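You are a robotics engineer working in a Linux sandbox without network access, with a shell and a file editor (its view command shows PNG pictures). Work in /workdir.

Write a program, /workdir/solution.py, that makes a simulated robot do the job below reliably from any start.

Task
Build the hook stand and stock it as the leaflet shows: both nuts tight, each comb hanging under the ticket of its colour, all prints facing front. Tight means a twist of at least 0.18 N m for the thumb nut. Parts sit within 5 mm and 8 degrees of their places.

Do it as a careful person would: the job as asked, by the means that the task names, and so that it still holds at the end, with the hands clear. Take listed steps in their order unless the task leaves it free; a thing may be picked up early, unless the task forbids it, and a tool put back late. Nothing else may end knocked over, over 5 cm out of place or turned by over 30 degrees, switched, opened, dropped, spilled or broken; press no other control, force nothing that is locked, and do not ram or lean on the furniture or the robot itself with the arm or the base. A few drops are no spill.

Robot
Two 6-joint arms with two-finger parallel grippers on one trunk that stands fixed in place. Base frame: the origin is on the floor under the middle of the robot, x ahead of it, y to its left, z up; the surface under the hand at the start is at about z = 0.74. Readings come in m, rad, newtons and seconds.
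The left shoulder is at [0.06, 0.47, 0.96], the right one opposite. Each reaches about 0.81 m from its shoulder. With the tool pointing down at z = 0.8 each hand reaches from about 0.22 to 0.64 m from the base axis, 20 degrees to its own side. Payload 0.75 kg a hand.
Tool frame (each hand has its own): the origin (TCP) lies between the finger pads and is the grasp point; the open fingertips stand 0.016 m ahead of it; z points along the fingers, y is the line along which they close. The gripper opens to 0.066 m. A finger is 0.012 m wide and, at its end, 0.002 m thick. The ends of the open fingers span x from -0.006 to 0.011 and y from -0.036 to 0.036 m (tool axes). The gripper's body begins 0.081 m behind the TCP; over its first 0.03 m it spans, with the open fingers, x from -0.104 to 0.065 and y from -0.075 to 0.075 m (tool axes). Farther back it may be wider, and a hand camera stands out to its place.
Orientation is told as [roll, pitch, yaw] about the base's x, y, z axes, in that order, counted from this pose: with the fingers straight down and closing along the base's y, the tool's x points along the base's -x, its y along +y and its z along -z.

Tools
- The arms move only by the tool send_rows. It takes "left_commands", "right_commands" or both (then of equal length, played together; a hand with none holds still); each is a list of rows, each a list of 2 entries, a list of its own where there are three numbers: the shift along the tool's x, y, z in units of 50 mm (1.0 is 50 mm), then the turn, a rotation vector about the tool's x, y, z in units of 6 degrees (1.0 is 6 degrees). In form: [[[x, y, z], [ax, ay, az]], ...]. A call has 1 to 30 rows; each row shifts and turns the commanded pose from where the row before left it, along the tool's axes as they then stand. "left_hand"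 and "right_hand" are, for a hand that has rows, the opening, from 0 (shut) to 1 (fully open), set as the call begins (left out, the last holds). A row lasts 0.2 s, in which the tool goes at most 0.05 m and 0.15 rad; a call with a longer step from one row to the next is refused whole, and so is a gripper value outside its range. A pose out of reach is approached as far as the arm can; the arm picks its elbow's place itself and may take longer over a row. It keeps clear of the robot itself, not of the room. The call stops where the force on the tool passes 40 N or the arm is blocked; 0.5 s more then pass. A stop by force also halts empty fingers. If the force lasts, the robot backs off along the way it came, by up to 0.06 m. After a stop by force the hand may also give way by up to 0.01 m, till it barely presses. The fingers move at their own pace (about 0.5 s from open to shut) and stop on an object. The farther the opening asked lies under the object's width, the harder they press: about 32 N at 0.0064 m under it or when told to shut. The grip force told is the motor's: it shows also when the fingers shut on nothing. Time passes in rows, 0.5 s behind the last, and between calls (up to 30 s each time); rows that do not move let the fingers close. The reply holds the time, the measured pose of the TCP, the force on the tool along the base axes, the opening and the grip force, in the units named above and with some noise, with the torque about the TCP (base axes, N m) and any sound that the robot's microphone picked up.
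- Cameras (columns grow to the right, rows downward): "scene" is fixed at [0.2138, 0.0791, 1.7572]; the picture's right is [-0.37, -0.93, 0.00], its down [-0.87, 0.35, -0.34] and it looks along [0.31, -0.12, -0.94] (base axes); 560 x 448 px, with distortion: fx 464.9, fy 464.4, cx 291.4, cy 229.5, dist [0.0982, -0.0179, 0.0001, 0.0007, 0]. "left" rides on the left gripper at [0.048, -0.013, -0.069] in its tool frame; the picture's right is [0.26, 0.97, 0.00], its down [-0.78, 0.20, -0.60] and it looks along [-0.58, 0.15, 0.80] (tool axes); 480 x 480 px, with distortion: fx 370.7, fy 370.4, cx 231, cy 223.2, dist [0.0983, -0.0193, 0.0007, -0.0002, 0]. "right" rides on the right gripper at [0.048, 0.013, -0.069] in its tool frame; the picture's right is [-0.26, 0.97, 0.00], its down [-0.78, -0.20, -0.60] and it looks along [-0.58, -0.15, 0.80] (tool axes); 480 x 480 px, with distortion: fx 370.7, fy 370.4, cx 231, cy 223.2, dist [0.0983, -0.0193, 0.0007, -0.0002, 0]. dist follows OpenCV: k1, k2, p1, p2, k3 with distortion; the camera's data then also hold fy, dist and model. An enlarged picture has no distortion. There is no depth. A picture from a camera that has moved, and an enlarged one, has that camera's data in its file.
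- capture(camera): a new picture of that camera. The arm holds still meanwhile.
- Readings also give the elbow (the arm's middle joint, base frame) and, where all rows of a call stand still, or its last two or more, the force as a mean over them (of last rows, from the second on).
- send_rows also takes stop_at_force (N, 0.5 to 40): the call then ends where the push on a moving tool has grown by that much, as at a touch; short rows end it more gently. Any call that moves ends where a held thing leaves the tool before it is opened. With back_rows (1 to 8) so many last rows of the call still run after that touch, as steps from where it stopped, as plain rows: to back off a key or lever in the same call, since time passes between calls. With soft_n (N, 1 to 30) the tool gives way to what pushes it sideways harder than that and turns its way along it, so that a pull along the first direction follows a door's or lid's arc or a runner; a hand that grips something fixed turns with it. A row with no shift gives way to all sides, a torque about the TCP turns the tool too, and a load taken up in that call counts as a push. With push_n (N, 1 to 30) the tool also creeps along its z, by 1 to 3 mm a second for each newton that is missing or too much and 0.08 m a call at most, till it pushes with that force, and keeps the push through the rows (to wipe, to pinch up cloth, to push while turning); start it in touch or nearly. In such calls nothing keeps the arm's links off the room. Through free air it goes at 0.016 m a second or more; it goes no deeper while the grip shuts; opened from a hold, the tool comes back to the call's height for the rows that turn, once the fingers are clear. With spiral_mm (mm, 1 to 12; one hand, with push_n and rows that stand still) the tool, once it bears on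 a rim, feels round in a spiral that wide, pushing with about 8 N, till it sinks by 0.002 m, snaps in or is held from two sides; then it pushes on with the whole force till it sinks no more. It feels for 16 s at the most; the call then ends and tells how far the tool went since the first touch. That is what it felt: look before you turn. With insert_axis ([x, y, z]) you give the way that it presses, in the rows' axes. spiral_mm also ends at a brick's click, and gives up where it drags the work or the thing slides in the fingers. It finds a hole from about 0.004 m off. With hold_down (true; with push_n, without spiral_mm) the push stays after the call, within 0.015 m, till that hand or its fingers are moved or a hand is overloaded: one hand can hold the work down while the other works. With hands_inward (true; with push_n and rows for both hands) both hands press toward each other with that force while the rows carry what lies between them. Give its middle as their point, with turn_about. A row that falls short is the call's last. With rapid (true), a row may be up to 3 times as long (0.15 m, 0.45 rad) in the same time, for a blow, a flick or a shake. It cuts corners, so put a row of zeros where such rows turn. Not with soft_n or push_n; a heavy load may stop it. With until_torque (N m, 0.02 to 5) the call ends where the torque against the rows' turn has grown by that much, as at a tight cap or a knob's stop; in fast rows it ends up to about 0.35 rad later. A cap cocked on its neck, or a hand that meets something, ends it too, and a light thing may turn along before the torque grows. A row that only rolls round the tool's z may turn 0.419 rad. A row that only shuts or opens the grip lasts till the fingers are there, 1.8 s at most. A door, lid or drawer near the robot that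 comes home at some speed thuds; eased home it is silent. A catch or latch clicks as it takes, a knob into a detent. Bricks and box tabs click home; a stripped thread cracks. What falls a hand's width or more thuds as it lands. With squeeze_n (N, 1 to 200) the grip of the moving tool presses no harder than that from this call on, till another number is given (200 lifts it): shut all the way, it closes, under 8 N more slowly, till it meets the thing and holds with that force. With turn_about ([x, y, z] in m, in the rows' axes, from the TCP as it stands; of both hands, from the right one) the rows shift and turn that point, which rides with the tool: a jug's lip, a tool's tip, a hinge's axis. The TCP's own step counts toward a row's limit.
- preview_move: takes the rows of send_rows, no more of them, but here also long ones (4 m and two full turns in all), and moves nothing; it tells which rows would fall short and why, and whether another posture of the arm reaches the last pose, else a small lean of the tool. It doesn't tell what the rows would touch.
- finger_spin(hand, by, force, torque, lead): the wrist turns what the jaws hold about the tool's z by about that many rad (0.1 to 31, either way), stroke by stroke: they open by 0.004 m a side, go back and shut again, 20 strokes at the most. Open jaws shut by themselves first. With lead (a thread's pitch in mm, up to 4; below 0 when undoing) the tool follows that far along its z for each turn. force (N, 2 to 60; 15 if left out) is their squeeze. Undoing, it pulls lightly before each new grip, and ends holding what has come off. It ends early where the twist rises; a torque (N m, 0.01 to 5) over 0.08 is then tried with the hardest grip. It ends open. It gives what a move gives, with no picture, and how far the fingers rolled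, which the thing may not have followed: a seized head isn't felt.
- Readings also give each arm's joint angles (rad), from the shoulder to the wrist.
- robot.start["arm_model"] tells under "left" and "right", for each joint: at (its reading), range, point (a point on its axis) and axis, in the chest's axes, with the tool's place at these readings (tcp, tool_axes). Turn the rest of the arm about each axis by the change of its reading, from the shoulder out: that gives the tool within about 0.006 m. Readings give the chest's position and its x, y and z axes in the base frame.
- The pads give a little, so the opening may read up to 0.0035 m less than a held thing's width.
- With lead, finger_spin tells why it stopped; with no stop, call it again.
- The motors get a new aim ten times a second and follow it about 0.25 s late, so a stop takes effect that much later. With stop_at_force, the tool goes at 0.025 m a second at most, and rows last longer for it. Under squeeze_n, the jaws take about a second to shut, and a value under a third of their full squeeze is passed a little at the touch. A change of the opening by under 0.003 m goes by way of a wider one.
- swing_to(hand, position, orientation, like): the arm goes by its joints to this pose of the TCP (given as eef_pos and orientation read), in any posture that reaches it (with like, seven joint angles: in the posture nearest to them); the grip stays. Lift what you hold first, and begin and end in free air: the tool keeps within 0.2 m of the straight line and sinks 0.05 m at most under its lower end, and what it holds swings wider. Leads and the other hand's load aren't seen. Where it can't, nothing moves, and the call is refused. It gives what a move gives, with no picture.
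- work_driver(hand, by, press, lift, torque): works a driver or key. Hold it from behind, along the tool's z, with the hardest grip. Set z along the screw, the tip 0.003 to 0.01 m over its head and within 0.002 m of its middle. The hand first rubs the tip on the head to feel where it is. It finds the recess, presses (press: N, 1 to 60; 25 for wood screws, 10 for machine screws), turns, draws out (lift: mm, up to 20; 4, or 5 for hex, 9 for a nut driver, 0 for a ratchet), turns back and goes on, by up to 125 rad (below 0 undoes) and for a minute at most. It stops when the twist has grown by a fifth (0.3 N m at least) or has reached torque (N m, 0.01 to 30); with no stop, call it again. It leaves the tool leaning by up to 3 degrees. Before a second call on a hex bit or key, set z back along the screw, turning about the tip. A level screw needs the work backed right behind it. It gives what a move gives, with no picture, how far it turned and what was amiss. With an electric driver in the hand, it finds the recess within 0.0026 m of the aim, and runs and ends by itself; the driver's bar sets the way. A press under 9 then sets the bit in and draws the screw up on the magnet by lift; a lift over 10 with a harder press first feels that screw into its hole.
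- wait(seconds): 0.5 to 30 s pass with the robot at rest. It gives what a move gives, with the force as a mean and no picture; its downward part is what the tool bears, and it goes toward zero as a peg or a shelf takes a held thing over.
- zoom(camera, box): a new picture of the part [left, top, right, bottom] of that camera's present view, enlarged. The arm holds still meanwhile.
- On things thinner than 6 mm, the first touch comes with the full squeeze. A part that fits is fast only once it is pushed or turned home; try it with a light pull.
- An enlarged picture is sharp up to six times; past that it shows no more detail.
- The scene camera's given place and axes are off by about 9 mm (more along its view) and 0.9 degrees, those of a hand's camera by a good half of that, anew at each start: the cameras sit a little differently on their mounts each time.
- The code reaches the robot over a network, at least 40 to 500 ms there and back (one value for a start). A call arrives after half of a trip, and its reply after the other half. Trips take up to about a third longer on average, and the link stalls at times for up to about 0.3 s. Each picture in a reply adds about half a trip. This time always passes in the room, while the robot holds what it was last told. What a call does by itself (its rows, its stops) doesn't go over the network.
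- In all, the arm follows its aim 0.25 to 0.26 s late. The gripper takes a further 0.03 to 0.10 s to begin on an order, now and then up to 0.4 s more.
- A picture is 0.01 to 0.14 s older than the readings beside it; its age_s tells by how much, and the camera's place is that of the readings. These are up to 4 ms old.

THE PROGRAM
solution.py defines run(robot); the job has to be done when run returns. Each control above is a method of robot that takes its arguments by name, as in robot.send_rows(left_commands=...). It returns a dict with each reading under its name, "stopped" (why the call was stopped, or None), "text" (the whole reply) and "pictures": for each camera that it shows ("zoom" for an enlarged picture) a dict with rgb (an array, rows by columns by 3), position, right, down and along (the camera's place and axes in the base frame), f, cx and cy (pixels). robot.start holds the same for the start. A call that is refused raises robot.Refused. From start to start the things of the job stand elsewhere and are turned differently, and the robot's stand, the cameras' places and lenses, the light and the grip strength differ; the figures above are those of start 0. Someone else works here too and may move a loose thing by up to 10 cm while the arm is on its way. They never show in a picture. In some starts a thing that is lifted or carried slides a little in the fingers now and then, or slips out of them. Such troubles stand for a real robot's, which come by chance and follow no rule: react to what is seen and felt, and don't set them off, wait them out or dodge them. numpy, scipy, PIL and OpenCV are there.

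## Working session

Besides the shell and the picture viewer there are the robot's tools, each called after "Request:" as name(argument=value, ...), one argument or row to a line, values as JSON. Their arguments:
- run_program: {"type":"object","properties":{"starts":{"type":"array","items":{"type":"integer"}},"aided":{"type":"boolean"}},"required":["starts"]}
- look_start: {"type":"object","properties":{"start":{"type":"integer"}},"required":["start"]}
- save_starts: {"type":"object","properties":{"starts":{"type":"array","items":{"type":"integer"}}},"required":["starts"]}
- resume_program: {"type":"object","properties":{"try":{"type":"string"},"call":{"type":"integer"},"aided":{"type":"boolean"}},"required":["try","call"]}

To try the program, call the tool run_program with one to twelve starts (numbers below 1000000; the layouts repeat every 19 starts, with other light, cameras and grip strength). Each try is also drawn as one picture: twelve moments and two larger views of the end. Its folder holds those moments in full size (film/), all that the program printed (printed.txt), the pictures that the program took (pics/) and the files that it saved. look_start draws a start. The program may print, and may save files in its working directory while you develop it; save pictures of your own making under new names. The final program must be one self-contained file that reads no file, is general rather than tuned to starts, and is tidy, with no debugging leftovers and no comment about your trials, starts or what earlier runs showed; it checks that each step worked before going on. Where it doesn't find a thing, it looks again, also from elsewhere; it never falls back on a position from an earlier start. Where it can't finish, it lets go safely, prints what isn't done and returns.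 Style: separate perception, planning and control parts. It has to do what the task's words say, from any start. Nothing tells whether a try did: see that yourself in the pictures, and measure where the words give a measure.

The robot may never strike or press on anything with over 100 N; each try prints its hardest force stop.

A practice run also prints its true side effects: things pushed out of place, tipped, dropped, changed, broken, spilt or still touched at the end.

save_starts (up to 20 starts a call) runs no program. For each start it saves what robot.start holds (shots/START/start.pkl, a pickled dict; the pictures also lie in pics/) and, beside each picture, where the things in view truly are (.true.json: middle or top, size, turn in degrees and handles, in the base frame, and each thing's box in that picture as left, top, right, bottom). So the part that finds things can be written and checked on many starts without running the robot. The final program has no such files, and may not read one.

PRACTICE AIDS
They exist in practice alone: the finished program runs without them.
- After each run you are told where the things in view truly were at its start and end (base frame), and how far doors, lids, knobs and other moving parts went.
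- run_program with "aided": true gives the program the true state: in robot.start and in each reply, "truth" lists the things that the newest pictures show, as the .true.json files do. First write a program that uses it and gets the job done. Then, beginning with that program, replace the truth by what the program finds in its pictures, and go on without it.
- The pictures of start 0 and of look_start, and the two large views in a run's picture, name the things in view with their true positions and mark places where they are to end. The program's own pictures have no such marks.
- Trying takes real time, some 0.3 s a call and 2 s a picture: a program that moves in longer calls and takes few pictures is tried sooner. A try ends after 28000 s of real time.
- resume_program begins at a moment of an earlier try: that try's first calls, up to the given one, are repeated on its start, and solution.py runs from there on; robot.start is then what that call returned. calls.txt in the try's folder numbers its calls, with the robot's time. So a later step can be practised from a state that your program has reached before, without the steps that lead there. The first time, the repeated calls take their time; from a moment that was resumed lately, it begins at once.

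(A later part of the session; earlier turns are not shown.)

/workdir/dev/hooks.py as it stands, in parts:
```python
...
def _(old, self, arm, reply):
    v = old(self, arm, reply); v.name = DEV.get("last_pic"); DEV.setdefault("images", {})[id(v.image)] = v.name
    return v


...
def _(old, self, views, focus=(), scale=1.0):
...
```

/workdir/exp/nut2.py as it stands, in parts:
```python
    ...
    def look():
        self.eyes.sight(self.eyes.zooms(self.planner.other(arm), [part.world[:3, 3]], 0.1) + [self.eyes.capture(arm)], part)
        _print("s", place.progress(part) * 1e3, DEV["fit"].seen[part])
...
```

```bash
cd /workdir; cat > dev/sg.sh <<'E'
#!/bin/bash
# sg.sh RUN: the sign's step in short
awk '/CARRY sign/{f=1} f' /workdir/runs/$1/log.txt | sed -E 's/ [0-9]+s [0-9]+r\]/]/; s/  +/ /g; s/\[ /[/g; s/ \]/]/g' | grep -E "CARRY|TROUBLE|done;|width |lookout|watch:|look[0-9]+| s -?[0-6]\.[0-9] off" | sed -E 's/step err.*F \[[-0-9. ]* ([-0-9.]*)\]/Fz \1/; s/cost.*z \[/z [/; s/[0-9]+_(zoom|left|right)://g; s/ \| (left|right) hand.*//' | cut -c1-${2:-130}
E
chmod +x dev/sg.sh; dev/sg.sh 050_start201
```

```text
[199] CARRY sign left z [0. -0. -10.] [2.9 0. -9.6] xz -0.0 strain 0.00 0.00
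[202] look40 x1.0 0.79/619 | sign:0.95/87
[206] look41 x1.0 0.70/475 | sign:0.69/114
[210] width 0.0 -> 2.8 force 33.1
[216] lookout [244.1 -88.9 156.4] 3.3s
[224] look42 x1.0 0.64/325 0.67/308 0.76/367 0.62/404 0.67/343 0.68/378 | sign:0.46/596 base:0.76/1500
[224] look43 x3.5 0.65/326 0.70/306 0.76/368 0.62/402 0.67/342 0.67/378 | sign:0.47/594
[224] watch: s 33.3 off [-0.2 -7.3 0.2 0.1 -7.3 -0.2] turn 0.3 spread [0.9 0.8 1. 0.9 1.5 1.2]
[233] look44 x1.0 0.61/325 0.66/302 0.71/368 0.67/397 | sign:0.62/392 base:0.68/1000
[233] watch: s 9.3 off [0. 2.2 0.2 -0.3 2.2 -0.3] turn 0.3 spread [0.9 0.9 1.1 1. 1.5 1.3]
[235] Fz 2.2 s 6.5 off [-0.1 0.8 0.4 -0.4 0.8 -0.5]
[240] Fz 5.8 s 6.0 off [-0.7 0.8 0. 0. 0.8 0.2]
[241] Fz 3.1 s 5.5 off [0.3 -1.3 -0.3 0.5 -1.3 0.5]
[242] Fz 5. s 1.5 off [0.1 -3.1 -0.9 -0.2 -3.1 0.9]
[243] Fz 2.4 s 0.5 off [0.1 -3.3 -0.3 0.1 -3.4 0.3]
[244] Fz -4.5 s 0.8 off [0.3 -2.9 -1. 0.2 -2.9 0.8]
[249] look45 x1.0 0.62/315 0.69/300 0.84/324 0.76/356 | sign:0.64/295 base:0.76/1000
[249] watch: s 1.5 off [0.5 -3.3 -0.8 0.3 -3.3 0.9] turn 1.0 spread [1.1 0.9 1.1 1. 1.7 1.5]
[250] width 22.0 -> 21.8 force 0.0
[255] width 22.0 -> 21.8 force 0.1
[261] look46 x1.0 0.70/309 0.83/641 0.77/439 0.83/350 0.78/362 | sign:0.92/544
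[266] width 22.0 -> 21.8 force 0.0
[271] width 22.0 -> 21.5 force 0.6
[277] look47 x1.0 0.67/310 0.83/632 0.84/438 0.87/351 0.81/360 | sign:0.92/544
[282] width 22.0 -> 21.4 force 0.1
[287] width 22.0 -> 22.2 force 1.3
[293] look48 x1.0 0.69/310 0.82/628 0.88/438 0.90/352 0.84/359 | sign:0.91/532
[294] width 56.0 -> 55.8 force 0.1
[299] width 0.0 -> 3.5 force 33.1
[300] TROUBLE Trouble('the sign went in askew') ['carry:2717', 'deliver:2705', 'release:2682', 'retake:2663']
[302] lookout [244.2 -88.9 156.4] 3.3s
[309] look50 x1.0 0.61/321 0.67/308 0.80/336 0.67/377 0.71/328 0.72/384 | sign:0.52/507 base:0.76/1500
[309] look51 x3.5 0.61/321 0.67/308 0.80/335 0.67/377 0.71/327 0.72/384 | sign:0.51/506
[309] watch: s 36.3 off [4.4 -9.8 -5.8 0.9 -9. 8.7] turn 7.2 spread [1. 0.9 1. 1.1 1.6 1.3]
[316] look52 x1.0 0.64/332 0.70/312 0.74/371 0.63/405 0.68/349 0.73/365 | sign:0.49/606 base:0.77/1500
[316] look53 x3.5 0.65/333 0.70/313 0.74/370 0.63/405 0.68/348 0.74/365 | sign:0.50/606
[316] watch: s 36.0 off [1.8 -0.1 1.1 1.2 -0.1 0.6] turn 0.7 spread [0.9 0.9 1.1 1.1 1.3 1.1]
[325] look54 x1.0 0.60/333 0.64/311 0.68/367 0.65/394 | sign:0.64/412 base:0.65/993
[325] watch: s 9.0 off [0. 2.3 0.2 0.2 2.3 0.] turn 0.7 spread [0.9 0.8 1. 0.9 1.5 1.2]
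[328] Fz 3.7 s 4.0 off [-0.7 0.5 0.1 0.2 0.5 0.]
[329] Fz 2.5 s 1.0 off [0. -0.2 0.4 0.8 -0.2 -0.4]
[330] Fz -1.2 s 0.3 off [0.4 -0. 0.1 1.1 0. -0.2]
[335] look55 x1.0 0.63/304 0.69/290 0.81/285 0.76/328 | sign:0.65/275 base:0.74/932
[335] watch: s 0.5 off [0.5 -0. 0.1 0.4 -0. -0.2] turn 0.2 spread [2.5 0.9 1.2 1.1 4.5 1.5]
[336] width 22.0 -> 22.1 force 0.1
[341] width 22.0 -> 22.1 force 0.1
[347] look56 x1.0 0.72/315 0.82/540 0.75/432 0.76/349 0.72/361 | sign:0.94/555
[352] width 22.0 -> 22.1 force 0.0
[357] width 22.0 -> 22.2 force 0.5
[363] look57 x1.0 0.72/323 0.83/570 0.78/429 0.78/340 0.74/354 | sign:0.93/549
[368] width 22.0 -> 22.1 force 0.1
[373] width 22.0 -> 21.9 force 1.1
[379] look58 x1.0 0.70/323 0.83/554 0.79/434 0.78/327 0.74/338 | sign:0.93/539
[380] width 56.0 -> 55.7 force 0.0
[385] width 0.0 -> 3.1 force 33.0
[386] TROUBLE Trouble('the sign went in askew') ['advance:2922', 'deliver:2705', 'release:2682', 'retake:2663']
[390] lookout [-199. -167. 159.8] 1.7s
[399] look60 x1.0 0.70/109 0.81/159 0.64/421 0.69/703 0.80/595 0.58/366 | sign:0.61/433
[399] watch: s 27.0 off [2. -3.7 -0.3 2.8 -3.7 0.6] turn 1.1 spread [1.3 1.7 1.3 0.9 2.1 1.]
[408] look61 x1.0 0.72/105 0.78/153 0.78/425 0.74/664 0.61/297 | sign:0.70/357
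[408] watch: s 12.5 off [0.8 -0.4 -0.3 0.2 -0.4 0.4] turn 2.5 spread [1.5 1.7 1.2 1. 1.6 1.3]
[412] Fz 4.4 s 4.3 off [-0.7 -1.1 -0.4 -0.6 -1.1 0.7]
[413] Fz 4.4 s 2.0 off [-0.7 -0.9 -0.6 -0.9 -0.9 0.6]
[414] Fz 9.5 s 0.8 off [-0.6 -1.2 -0.7 -0.7 -1.2 0.6]
[415] Fz 13.5 s 0.8 off [-0.4 -1.2 -0.7 -0.5 -1.2 0.6]
[417] width 22.0 -> 21.8 force 0.0
[422] look62 x1.0 0.81/135 0.77/480 0.79/513 0.73/549 | sign:0.89/320
[432] CARRY sign left z [0.4 0. -10.] [2.9 0. -9.6] xz 0.0 strain 0.00 0.00
[435] look65 x1.0 0.79/623 | sign:0.91/89
[439] look66 x1.0 0.69/487 | sign:0.69/120
[443] width 0.0 -> 3.0 force 33.5
[447] lookout [244.1 -88.9 156.4] 3.5s
[455] look67 x1.0 0.60/325 0.62/303 0.76/367 0.64/402 0.68/344 0.72/379 | sign:0.48/586 base:0.75/1500
[455] look68 x3.5 0.58/328 0.61/306 0.77/367 0.64/402 0.68/344 0.72/381 | sign:0.48/594
[455] watch: s 31.5 off [0.7 -1.1 1.2 1.9 -1.1 0.2] turn 0.8 spread [1. 0.9 1. 0.9 1.5 1.2]
[464] look69 x1.0 0.60/326 0.64/303 0.74/368 0.67/398 | sign:0.64/395 base:0.68/1000
[464] watch: s 9.8 off [0.3 0.9 0.6 0.2 0.9 -0.4] turn 0.5 spread [0.9 0.9 1. 0.9 1.5 1.3]
[469] Fz 4.5 s 6.5 off [0.2 0.2 0.1 -0.2 0.2 -0.1]
[470] Fz 2.4 s 3.3 off [-0. 0.6 0.4 -0.5 0.6 -0.3]
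[471] Fz 3.7 s 1.3 off [0.1 0.1 -0.1 0.1 0.1 0.2]
[472] Fz 5.6 s -0.2 off [0.5 -0. -0.3 0.5 -0. 0.2]
[473] Fz 6.9 s -0.7 off [0.6 -0.2 -0.3 0.5 -0.2 0.4]
[478] look70 x1.0 0.60/300 0.68/284 0.83/325 0.76/352 | sign:0.60/261 base:0.76/1000
[478] watch: s -0.5 off [0.7 -0.4 -0.4 0.3 -0.4 0.5] turn 0.6 spread [2.8 1. 1.4 1.1 5.1 1.9]
[479] width 22.0 -> 21.8 force 0.1
[484] width 22.0 -> 21.8 force 0.0
[490] look71 x1.0 0.70/308 0.83/619 0.78/438 0.84/349 0.79/362 | sign:0.91/544
[495] width 22.0 -> 21.8 force 0.1
[500] width 22.0 -> 21.9 force 0.0
[506] look72 x1.0 0.68/314 0.83/629 0.82/439 0.86/352 0.81/360 | sign:0.92/548
[511] width 22.0 -> 21.5 force 0.0
[516] width 22.0 -> 22.3 force 1.2
[522] look73 x1.0 0.69/315 0.82/625 0.87/438 0.89/351 0.83/360 | sign:0.91/530
[523] width 56.0 -> 55.8 force 0.0
[528] width 0.0 -> 3.3 force 33.0
[529] TROUBLE Trouble('the sign went in askew') ['carry:2717', 'deliver:2705', 'release:2682', 'retake:2663']
```

```bash
cd /workdir; wc -l src/*.py; dev/sg.sh 050_start201 | cut -c1-220 | tail -70
```

```text
   267 src/a_geometry.py
   397 src/b_parts.py
   469 src/c_vision.py
   324 src/d_eyes.py
   548 src/e_plan.py
   320 src/f_arm.py
   407 src/g_skills.py
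   249 src/h_job.py
  2981 total
[293] look48 x1.0 0.69/310 0.82/628 0.88/438 0.90/352 0.84/359 | sign:0.91/532
[294] width 56.0 -> 55.8 force 0.1
[299] width 0.0 -> 3.5 force 33.1
[300] TROUBLE Trouble('the sign went in askew') ['carry:2717', 'deliver:2705', 'release:2682', 'retake:2663']
[302] lookout [244.2 -88.9 156.4] 3.3s
[309] look50 x1.0 0.61/321 0.67/308 0.80/336 0.67/377 0.71/328 0.72/384 | sign:0.52/507 base:0.76/1500
[309] look51 x3.5 0.61/321 0.67/308 0.80/335 0.67/377 0.71/327 0.72/384 | sign:0.51/506
[309] watch: s 36.3 off [4.4 -9.8 -5.8 0.9 -9. 8.7] turn 7.2 spread [1. 0.9 1. 1.1 1.6 1.3]
[316] look52 x1.0 0.64/332 0.70/312 0.74/371 0.63/405 0.68/349 0.73/365 | sign:0.49/606 base:0.77/1500
[316] look53 x3.5 0.65/333 0.70/313 0.74/370 0.63/405 0.68/348 0.74/365 | sign:0.50/606
[316] watch: s 36.0 off [1.8 -0.1 1.1 1.2 -0.1 0.6] turn 0.7 spread [0.9 0.9 1.1 1.1 1.3 1.1]
[325] look54 x1.0 0.60/333 0.64/311 0.68/367 0.65/394 | sign:0.64/412 base:0.65/993
[325] watch: s 9.0 off [0. 2.3 0.2 0.2 2.3 0.] turn 0.7 spread [0.9 0.8 1. 0.9 1.5 1.2]
[328] Fz 3.7 s 4.0 off [-0.7 0.5 0.1 0.2 0.5 0.]
[329] Fz 2.5 s 1.0 off [0. -0.2 0.4 0.8 -0.2 -0.4]
[330] Fz -1.2 s 0.3 off [0.4 -0. 0.1 1.1 0. -0.2]
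[335] look55 x1.0 0.63/304 0.69/290 0.81/285 0.76/328 | sign:0.65/275 base:0.74/932
[335] watch: s 0.5 off [0.5 -0. 0.1 0.4 -0. -0.2] turn 0.2 spread [2.5 0.9 1.2 1.1 4.5 1.5]
[336] width 22.0 -> 22.1 force 0.1
[341] width 22.0 -> 22.1 force 0.1
[347] look56 x1.0 0.72/315 0.82/540 0.75/432 0.76/349 0.72/361 | sign:0.94/555
[352] width 22.0 -> 22.1 force 0.0
[357] width 22.0 -> 22.2 force 0.5
[363] look57 x1.0 0.72/323 0.83/570 0.78/429 0.78/340 0.74/354 | sign:0.93/549
[368] width 22.0 -> 22.1 force 0.1
[373] width 22.0 -> 21.9 force 1.1
[379] look58 x1.0 0.70/323 0.83/554 0.79/434 0.78/327 0.74/338 | sign:0.93/539
[380] width 56.0 -> 55.7 force 0.0
[385] width 0.0 -> 3.1 force 33.0
[386] TROUBLE Trouble('the sign went in askew') ['advance:2922', 'deliver:2705', 'release:2682', 'retake:2663']
[390] lookout [-199. -167. 159.8] 1.7s
[399] look60 x1.0 0.70/109 0.81/159 0.64/421 0.69/703 0.80/595 0.58/366 | sign:0.61/433
[399] watch: s 27.0 off [2. -3.7 -0.3 2.8 -3.7 0.6] turn 1.1 spread [1.3 1.7 1.3 0.9 2.1 1.]
[408] look61 x1.0 0.72/105 0.78/153 0.78/425 0.74/664 0.61/297 | sign:0.70/357
[408] watch: s 12.5 off [0.8 -0.4 -0.3 0.2 -0.4 0.4] turn 2.5 spread [1.5 1.7 1.2 1. 1.6 1.3]
[412] Fz 4.4 s 4.3 off [-0.7 -1.1 -0.4 -0.6 -1.1 0.7]
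[413] Fz 4.4 s 2.0 off [-0.7 -0.9 -0.6 -0.9 -0.9 0.6]
[414] Fz 9.5 s 0.8 off [-0.6 -1.2 -0.7 -0.7 -1.2 0.6]
[415] Fz 13.5 s 0.8 off [-0.4 -1.2 -0.7 -0.5 -1.2 0.6]
[417] width 22.0 -> 21.8 force 0.0
[422] look62 x1.0 0.81/135 0.77/480 0.79/513 0.73/549 | sign:0.89/320
[432] CARRY sign left z [0.4 0. -10.] [2.9 0. -9.6] xz 0.0 strain 0.00 0.00
[435] look65 x1.0 0.79/623 | sign:0.91/89
[439] look66 x1.0 0.69/487 | sign:0.69/120
[443] width 0.0 -> 3.0 force 33.5
[447] lookout [244.1 -88.9 156.4] 3.5s
[455] look67 x1.0 0.60/325 0.62/303 0.76/367 0.64/402 0.68/344 0.72/379 | sign:0.48/586 base:0.75/1500
[455] look68 x3.5 0.58/328 0.61/306 0.77/367 0.64/402 0.68/344 0.72/381 | sign:0.48/594
[455] watch: s 31.5 off [0.7 -1.1 1.2 1.9 -1.1 0.2] turn 0.8 spread [1. 0.9 1. 0.9 1.5 1.2]
[464] look69 x1.0 0.60/326 0.64/303 0.74/368 0.67/398 | sign:0.64/395 base:0.68/1000
[464] watch: s 9.8 off [0.3 0.9 0.6 0.2 0.9 -0.4] turn 0.5 spread [0.9 0.9 1. 0.9 1.5 1.3]
[469] Fz 4.5 s 6.5 off [0.2 0.2 0.1 -0.2 0.2 -0.1]
[470] Fz 2.4 s 3.3 off [-0. 0.6 0.4 -0.5 0.6 -0.3]
[471] Fz 3.7 s 1.3 off [0.1 0.1 -0.1 0.1 0.1 0.2]
[472] Fz 5.6 s -0.2 off [0.5 -0. -0.3 0.5 -0. 0.2]
[473] Fz 6.9 s -0.7 off [0.6 -0.2 -0.3 0.5 -0.2 0.4]
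[478] look70 x1.0 0.60/300 0.68/284 0.83/325 0.76/352 | sign:0.60/261 base:0.76/1000
[478] watch: s -0.5 off [0.7 -0.4 -0.4 0.3 -0.4 0.5] turn 0.6 spread [2.8 1. 1.4 1.1 5.1 1.9]
[479] width 22.0 -> 21.8 force 0.1
[484] width 22.0 -> 21.8 force 0.0
[490] look71 x1.0 0.70/308 0.83/619 0.78/438 0.84/349 0.79/362 | sign:0.91/544
[495] width 22.0 -> 21.8 force 0.1
[500] width 22.0 -> 21.9 force 0.0
[506] look72 x1.0 0.68/314 0.83/629 0.82/439 0.86/352 0.81/360 | sign:0.92/548
[511] width 22.0 -> 21.5 force 0.0
[516] width 22.0 -> 22.3 force 1.2
[522] look73 x1.0 0.69/315 0.82/625 0.87/438 0.89/351 0.83/360 | sign:0.91/530
[523] width 56.0 -> 55.8 force 0.0
[528] width 0.0 -> 3.3 force 33.0
[529] TROUBLE Trouble('the sign went in askew') ['carry:2717', 'deliver:2705', 'release:2682', 'retake:2663']
```

```bash
cd /workdir; cat src/g_skills.py
```

```text
# ======================================================================================
# Control: taking parts and putting them in
# ======================================================================================

class Hands:
    """Carries out the planner's moves, looking before and after each touch."""
    STROKE, TWIST = 2.7, 0.28

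    def __init__(self, world, arms, eyes, planner):
        self.world, self.arms, self.eyes, self.planner = world, arms, eyes, planner

    def go(self, arm, goal, width=None, first=True):
        """Takes an arm to a posture. The other arm makes way if it has to; a tight way is the last resort."""
        planner, widest, other = self.planner, max(arm.width, width or 0), self.planner.other(arm)
        idle = first and not other.held and not other.opening and not self.parked(other)
        crowded = idle and planner.posture(arm, goal, widest).clearance(Blocks.of(other.body), 30 * MM) < 25 * MM
        path = None if crowded else planner.path(arm, goal, widest, 20 * MM)
        if path is None and idle:
            self.go(other, planner.parking(other), first=False)
            path = planner.path(arm, goal, widest, 20 * MM)
        path = path or planner.path(arm, goal, widest, 8 * MM) or planner.path(arm, goal, widest, 0.0)
        if path is None:
            raise Trouble(f"there is no free way for the {arm.side} arm")
        for joints in path:
            arm.follow([joints], 0.7 if arm.held else 1.0, width)

    def travel(self, arm, T, width=None):
        self.go(arm, arm.calibration.joints_for(T), width)

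    def parked(self, arm):
        return np.abs(arm.joints - self.planner.parking(arm)).max() < 0.1

    def park(self, arms):
        for arm in arms:
            if not self.parked(arm):
                self.go(arm, self.planner.parking(arm))

    def approach(self, arm, part, grasp, opening):
        """Brings the open fingers round a part. From close by, a long part looks the same when it is shifted along."""
        planned = part.world
        self.travel(arm, planned @ grasp @ back(STANDOFF), max(LOOK_WIDTH, opening))
        for distances in ((24 * MM, 14 * MM), (8 * MM, 3 * MM, 0.0)):
            if not part.place.depth and part.shape.radius > 0.1:
                self.eyes.follow(part, self.eyes.SURE)
            views = [self.eyes.capture(arm)]
            if not part.place.depth:
                views += self.eyes.zooms(None, [apply(part.world @ grasp, PINCH)], 0.2)
            if not (self.eyes.sight(views, part) or arm.opening or self.eyes.colours_place(views, part)):
                raise Missing(part)
            shift, turn = gap_between(planned @ grasp, part.world @ grasp)
            if shift > 10 * MM or turn > 12 * DEG:
                raise Moved(f"the {part.name} lies otherwise than thought")
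            if not arm.opening:
                arm.opening = opening
                arm.follow(arm.line(part.world @ grasp @ back(STANDOFF - 8 * MM)), 0.5, opening)
            arm.creep(part.world @ grasp @ back(distance) for distance in distances)
        for _ in range(2):
            if np.linalg.norm(apply(arm.hand.world, PINCH) - apply(part.world @ grasp, PINCH)) > 1.8 * MM:
                arm.step_to(part.world @ grasp)

    def grip(self, move):
        arm, part = move.arm, move.part
        self.approach(arm, part, move.grasp, move.openings[0])
        arm.shut()
        if not self.has_hold(move) or arm.width > move.width + 3.5 * MM:
            raise Trouble(f"the fingers did not close on the {part.name} as they should")

    @staticmethod
    def has_hold(move):
        return move.arm.width > max(move.width - 5 * MM, 0.6 * MM)

    def slide(self, moves, way):
        """Draws the base through these poses; the hands aim ahead of it by as much as it takes to move it."""
        base = self.world.base
        for move in moves:
            self.grip(move)
        holds = {move.arm: inv(base.world) @ move.arm.hand.world for move in moves}
        ahead, limit = np.zeros(6), doubt((35, 35, 0), (0, 0, 10)).sizes
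        for T in [*way[1:], *[way[-1]] * 4]:
            free = steer({arm: twisted(T, ahead) @ hold for arm, hold in holds.items()})
            self.world.lay(base, self.held_base(holds))
            error = twist_between(base.world, T)
            if not free or np.linalg.norm(error[:3]) > 35 * MM or self.near(base.world, way[-1], 0.4):
                break
            ahead = np.clip(ahead + 0.6 * error, -limit, limit)
        steer({arm: arm.hand.world for arm in holds})
        for move in moves:
            self.withdraw(move.arm)

    @staticmethod
    def near(T, goal, scale=1.0):
        shift, turn = gap_between(T, goal)
        return shift < 12 * MM * scale and turn < 3 * DEG * scale

    @staticmethod
    def held_base(holds):
        """The level pose of the base that agrees best with the hands that hold it."""
        own = np.array([hold[:3, 3] + side * Y for hold in holds.values() for side in (-0.01, 0.01)])
        seen = np.array([apply(arm.hand.world @ inv(hold), points)
                         for (arm, hold), points in zip(holds.items(), own.reshape(-1, 2, 3))]).reshape(-1, 3)
        own, seen = (points[:, :2] @ [1, 1j] for points in (own, seen))
        turn = np.angle(np.vdot(own - own.mean(), seen - seen.mean()))
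        origin = seen.mean() - own.mean() * np.exp(1j * turn)
        return pose((origin.real, origin.imag, TABLE_HEIGHT), about_z(turn))

    def pick(self, move):
        arm, part = move.arm, move.part
        self.grip(move)
        arm.dock = move.source.turned(part.local)
        self.take_hold(arm, part, move.grasp)
        self.undock(move)

    def undock(self, move):
        """Draws a held part out along the way of its place; off a wire it goes in short steps."""
        arm, part, place, hand = move.arm, move.part, move.arm.dock, move.arm.hand.world
        now = max(place.progress(part), 0)
        if place.play > 1:
            self.glide(arm, part, place, [*np.arange(now + 3.4 * MM, place.depth + 8 * MM, 8 * MM), place.length])
        else:
            lifts = [shifted(hand, place.offset(s) - place.offset(now)) for s in place.marks[place.marks > now]]
            arm.follow(arm.line(*lifts), 0.25)
        if not self.has_hold(move):
            raise Missing(part)
        arm.dock = arm.opening = None

    @staticmethod
    def take_hold(arm, part, grasp):
        """Notes that a part is held: the pads have centred it and turned it square to themselves."""
        part.attach(arm.hand)
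        part.place, part.seated, arm.held = None, False, part
        error = twist_between(pose(PINCH), part.local @ grasp @ pose(PINCH)) * [1, 0, 1, 0, 1, 0]
        part.local = twisted(pose(PINCH), error) @ inv(grasp @ pose(PINCH))

    @staticmethod
    def withdraw(arm):
        opening, arm.opening = arm.opening, None
        arm.set_width(opening)
        arm.follow(arm.line(arm.hand.world @ back(STANDOFF)), 0.35)

    def watch(self, arm, part, place, wide):
        """Measures a held part against a place with all three cameras.

        The hand's own camera looks along the sign's slot, and mixes up its edges once the sign is close over it.
        """
        eyes, watcher = self.eyes, self.planner.other(arm)
        tips = (apply(part.world, part.tips) + apply(place.pose(place.depth), part.tips)) / 2
        views = eyes.zooms(None, tips, eyes.FIELD) + eyes.zooms(watcher, tips, eyes.FIELD)
        views += [eyes.capture(watcher)] if wide else []
        views += [] if place.rest and place.progress(part) < 25 * MM else [eyes.capture(arm)]
        if not eyes.sight(views, part, None if place.parent is self.world.table else place.parent):
            raise Missing(part)

    @staticmethod
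    def offsets(part, place):
        """How far each tip of a held part lies beside the way."""
        return apply(part.world, part.tips) - apply(place.pose(place.progress(part)), part.tips)

    def distances(self, part, place):
        """How far along the way each tip of a held part is."""
        rises = self.offsets(part, place)[:, 2]
        return place.progress(part) + rises - rises.mean()

    def glide(self, arm, part, place, distances):
        """Steps along the way; a small error is only partly taken out, lest the sticky joints hunt."""
        point = apply(part.local, part.tips.mean(0))
        lean = min(0.5 * DEG, 0.5 * MM / (np.ptp(part.tips, axis=0).max() / 2 + 1e-6))

        def aim(distance):
            error = self.offsets(part, place).mean(0)
            return shifted(place.pose(distance), 0.2 * error * (np.linalg.norm(error) < 1.5 * MM)) @ inv(part.local)

        arm.creep(map(aim, distances), point, lean)

    def line_up(self, arm, part, place):
        """Brings a held part to just before the mouth of a place."""
        for attempt in range(4):
            steps = place.depth + np.array([30, 20, 13, 8.5, 5.5, 3.5]) * MM
            self.glide(arm, part, place, steps[steps < place.progress(part) - MM])
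            if not attempt:
                self.watch(arm, part, place, False)
            for left in (3, 2, 1, 0):
                error, distance = np.linalg.norm(self.offsets(part, place), axis=1).max(), place.progress(part)
                if error < (0.8 + 0.25 * attempt) * MM * place.play:
                    return
                if left and distance > place.depth + 0.8 * MM:
                    self.glide(arm, part, place, [max(distance - MM, place.depth + 0.3 * MM)])
            self.glide(arm, part, place, [place.depth + 14 * MM])
        raise Trouble(f"the {part.name} could not be lined up")

    def push_home(self, arm, part, place):
        """Goes on along the way till the part is home or stuck, and eases off; gives the distance that is left."""
        stalls, lag = 0, arm.lag
        for _ in range(30):
            before, hindmost = place.progress(part), self.distances(part, place).max()
            inside = place.depth - before
            step = 3 * MM * (1 + stalls) if inside < 5 * MM or stalls else np.clip(before - MM, 3 * MM, 9 * MM)
            if place.play > 1:
                self.glide(arm, part, place, [max(before - step, 2.4 * MM)])
            elif inside < 1.5 * MM or place.rest:
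                self.glide(arm, part, place, [before - step])
            else:
                arm.step_to(shifted(arm.hand.world, place.offset(before - step) - place.offset(before)))
            after = place.progress(part)
            if place.play > 1 and after < 4.4 * MM and np.linalg.norm(self.offsets(part, place)) < 1.6 * MM:
                return 0.0
            stalls = stalls + 1 if hindmost - self.distances(part, place).max() < MM else 0
            lag = lag if stalls else arm.lag
            if stalls >= (1 if after < 1.5 * MM else 2 if part.kind == "nut" or place.rest else 3) or after < -1.5 * MM:
                break
        if stalls:
            arm.ease(lag)
        return place.progress(part)

    def probe(self, arm, nut, place):
        """A nut has hardly any lead-in, so it is tried with light touches farther and farther round the stud."""
        for k in range(1, 8):
            aside = place.turned(shifted(place.seat, about_z(2.4 * k) @ X * 0.75 * MM * k ** 0.5))
            self.glide(arm, nut, aside, place.depth + np.array([5, 3.5, 2.5]) * MM)
            if self.push_home(arm, nut, aside) < place.enough:
                return True
        return False

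    def insert(self, arm, part, place):
        """Puts a held part into a place. One that sticks is looked at, drawn back and tried again.

        A sign is always looked at, as it tips in the fingers if one end lands on the rim; then it is aimed farther
        toward its other end.
        """
        watcher, tried = self.planner.other(arm), None
        for attempt in range(4):
            if attempt % 2 == 0:
                lookout = self.planner.lookout(watcher, part, place, tried)
                if lookout is not None:
                    self.travel(watcher, lookout, watcher.FULL_WIDTH)
                tried = watcher.hand.world
            self.watch(arm, part, place, True)
            if np.abs(self.offsets(part, place)).max() > 8 * MM:
                self.glide(arm, part, place, [place.length])
                self.watch(arm, part, place, True)
            self.line_up(arm, part, place)
            home, grasp = self.push_home(arm, part, place) < place.enough, inv(part.local)
            if not place.rest and (home or (part.kind == "nut" and self.probe(arm, part, place))):
                return
            self.watch(arm, part, place, False)
            distances = self.distances(part, place)
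            if distances.max() < place.enough:
                return
            self.glide(arm, part, place, np.arange(place.progress(part), place.depth + 14 * MM, 7 * MM)[1:])
            self.take_hold(arm, part, grasp)
            if place.rest and np.ptp(distances) > 2 * MM:
                place = place.turned(shifted(place.seat, unit(part.tips[distances.argmin()]) * 1.5 * MM))
        raise Trouble(f"the {part.name} does not go in")

    def set_down(self, arm, part, place):
        views = [self.eyes.capture(arm)] + self.eyes.close_up(part)
        if not self.eyes.sight(views, part):
            raise Missing(part)
        self.glide(arm, part, place, [12 * MM, 6 * MM])
        self.push_home(arm, part, place)

    def start_thread(self, arm, nut, place):
        """Gives a nut its first stroke; tells how many turns that was."""
        self.park([self.planner.other(arm)])
        start = arm.joints[5]
        arm.roll(self.STROKE, 0.25, until_torque=0.15)
        self.world.put(nut, place, place.pose(place.progress(nut)))
        arm.held = arm.dock = None
        return (arm.joints[5] - start) / (2 * np.pi)

    def regrip(self, move, angle, squeeze):
        """Opens the fingers round a nut, turns the wrist back to an angle and shuts them on the stud's axis."""
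        arm, nut = move.arm, move.part
        arm.set_width(arm.opening)
        arm.roll(angle)
        aim = nut.world @ at(yaw=wrap(yaw_of(arm.hand.world @ inv(move.grasp)) - yaw_of(nut.world)) / DEG) @ move.grasp
        for _ in range(2):
            if np.linalg.norm((aim - arm.hand.world)[:3, 3] * [1, 1, 0.6]) > 1.8 * MM:
                arm.step_to(aim, PINCH * UP, 1.5 * DEG)
        arm.shut(squeeze)
        if arm.width < move.width - 6 * MM:
            raise Missing(nut)

    def tighten(self, move, least_turns):
        """Spins a nut down with light, long strokes of the wrist, and pulls it tight with a slow one.

        A pull that ends too soon may have felt only the wrist's friction, so it has to end so three times in a row.
        """
        arm, nut, spun, stops = move.arm, move.part, 0.0, 0
        for _ in range(18):
            self.regrip(move, -self.STROKE, 12)
            binds = arm.roll(self.STROKE, 0.3, until_torque=0.1)
            turns = (arm.joints[5] + self.STROKE) / (2 * np.pi)
            spun, stops = spun + turns, stops * (turns < 0.1)
            nut.world = nut.place.pose(max(nut.place.progress(nut) - turns * PITCH * MM, MM))
            if binds:
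                self.regrip(move, np.clip(arm.joints[5], -2.0, 1.2), 200)
                start = arm.joints[5]
                stopped, pull = arm.roll(arm.command[5] + 1.1, 0.04, until_torque=self.TWIST), arm.joints[5] - start
                spun, stops = spun + pull / (2 * np.pi), (stops + 1) * stopped
                if stops > 2 or (stopped and pull > 0.1 and spun > least_turns):
                    break
        else:
            raise Trouble("the nut does not get tight")
        if spun < least_turns:
            raise Trouble("the nut binds before it is down")
        nut.world, nut.seated = nut.place.pose(), True
        self.withdraw(arm)

    @staticmethod
    def right(arm, sign, hand, attempt):
        """Pushes a sign that leans in its slot upright with the front finger, a little farther at each attempt.

        The hand leans over more as it goes, so that its body comes no nearer to the combs.
        """
        slot = sign.place.pose()
        tip = PINCH + np.array([0, -np.sign(hand[:3, 1] @ slot[:3, 0]) * arm.opening / 2, 5 * MM])
        goal = apply(slot, np.array([3 * attempt * MM, apply(inv(slot) @ hand, tip)[1], 28 * MM]))
        twist = np.concatenate([goal - apply(hand, tip), -10 * DEG * slot[:3, 1]])
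        way = [twisted(hand @ pose(tip), twist * share) @ pose(-tip) for share in (0.3, 0.6, 0.85, 1.0)]
        if attempt:
            arm.creep(way[0] @ back(distance * MM) for distance in (30, 18, 8, 0))
        arm.set_width(arm.opening)
        arm.creep(way)

    def retake(self, move, place, hand, held_at):
        """Takes out a sign that sits askew. The fingers close where they held it before, and draw it forward again."""
        arm, sign = move.arm, move.part
        arm.opening = LOOK_WIDTH
        arm.set_width(arm.opening)
        arm.creep(hand @ back(distance * MM) for distance in (30, 18, 8, 0))
        arm.shut()
        sign.world = held_at @ pose(rotation=rot(X * (sign.world[2, 1] - held_at[2, 1])))
        arm.dock = place
        self.take_hold(arm, sign, inv(held_at) @ hand)
        self.undock(move)
        raise Trouble("the sign went in askew")

    def release(self, move):
        """Lets a held part go in the place where it is docked; one that went in aslant is nudged till it drops."""
        arm, part = move.arm, move.part
        place, held_at, hand, opening = arm.dock, part.world, arm.hand.world, arm.opening
        if place.depth:
            self.world.put(part, place.rest or place)
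        else:
            self.world.lay(part, shifted(place.pose(), self.offsets(part, place).mean(0)))
        arm.held = arm.dock = None
        for attempt in range(3 if place.rest else 1):
            if place.rest:
                arm.opening = opening
                self.right(arm, part, hand, attempt)
            self.withdraw(arm)
            if self.check(arm, part, held_at):
                break
            if place.rest and (attempt == 2 or abs(part.world[2, 1]) > 1.5 * DEG):
                self.retake(move, place, hand, held_at)

    def check(self, arm, part, held_at):
        """Looks at a part that was just let go, and tells whether it sits well."""
        eyes, points = self.eyes, apply(part.world, np.vstack([part.shape.middle, part.tips]))
        views = eyes.zooms(None, points, eyes.FIELD) + [eyes.capture(arm)]
        views += eyes.zooms(self.planner.other(arm), points, eyes.FIELD) if part.place.depth else []
        if not eyes.sight(views, part, or_at=held_at):
            raise Missing(part)
        part.seated = part.place.holds(part)
        return part.seated

    def deliver(self, move):
        arm, part, place = move.arm, move.part, move.place
        self.travel(arm, place.pose(place.length) @ inv(part.local))
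        arm.dock, arm.opening = place, move.openings[1]
        if not place.depth:
            self.set_down(arm, part, place)
        else:
            self.insert(arm, part, place)
        if part.kind == "nut" and place.depth:
            self.tighten(move, THREAD_TURNS - 0.7 - self.start_thread(arm, part, place))
        else:
            self.release(move)

    def carry(self, move):
        """Takes a part to a place. A nut that is on its stud already is eased by a stroke and screwed down again."""
        arm, part = move.arm, move.part
        if part.kind == "nut" and part.place.depth:
            self.approach(arm, part, move.grasp, move.openings[0])
            self.regrip(move, self.STROKE, 200)
            arm.roll(-self.STROKE, 0.15)
            self.tighten(move, 0.0)
        else:
            self.pick(move)
            self.deliver(move)

    def disengage(self, move):
        """After a mishap, gets the hands clear of the places; a part that is caught in one is left there."""
        for arm in self.arms:
            part = arm.held
            if part and not self.has_hold(move):
                self.world.lose(part)
                arm.held = arm.dock = None
                arm.opening = arm.opening and min(arm.width + 8 * MM, arm.opening)
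            elif part and arm.dock and arm.dock.progress(part) < max(arm.dock.depth - 3 * MM, 3 * MM):
                self.release(move)
            elif part and arm.dock:
                self.undock(move)
            if not arm.held and arm.opening:
                self.withdraw(arm)
```

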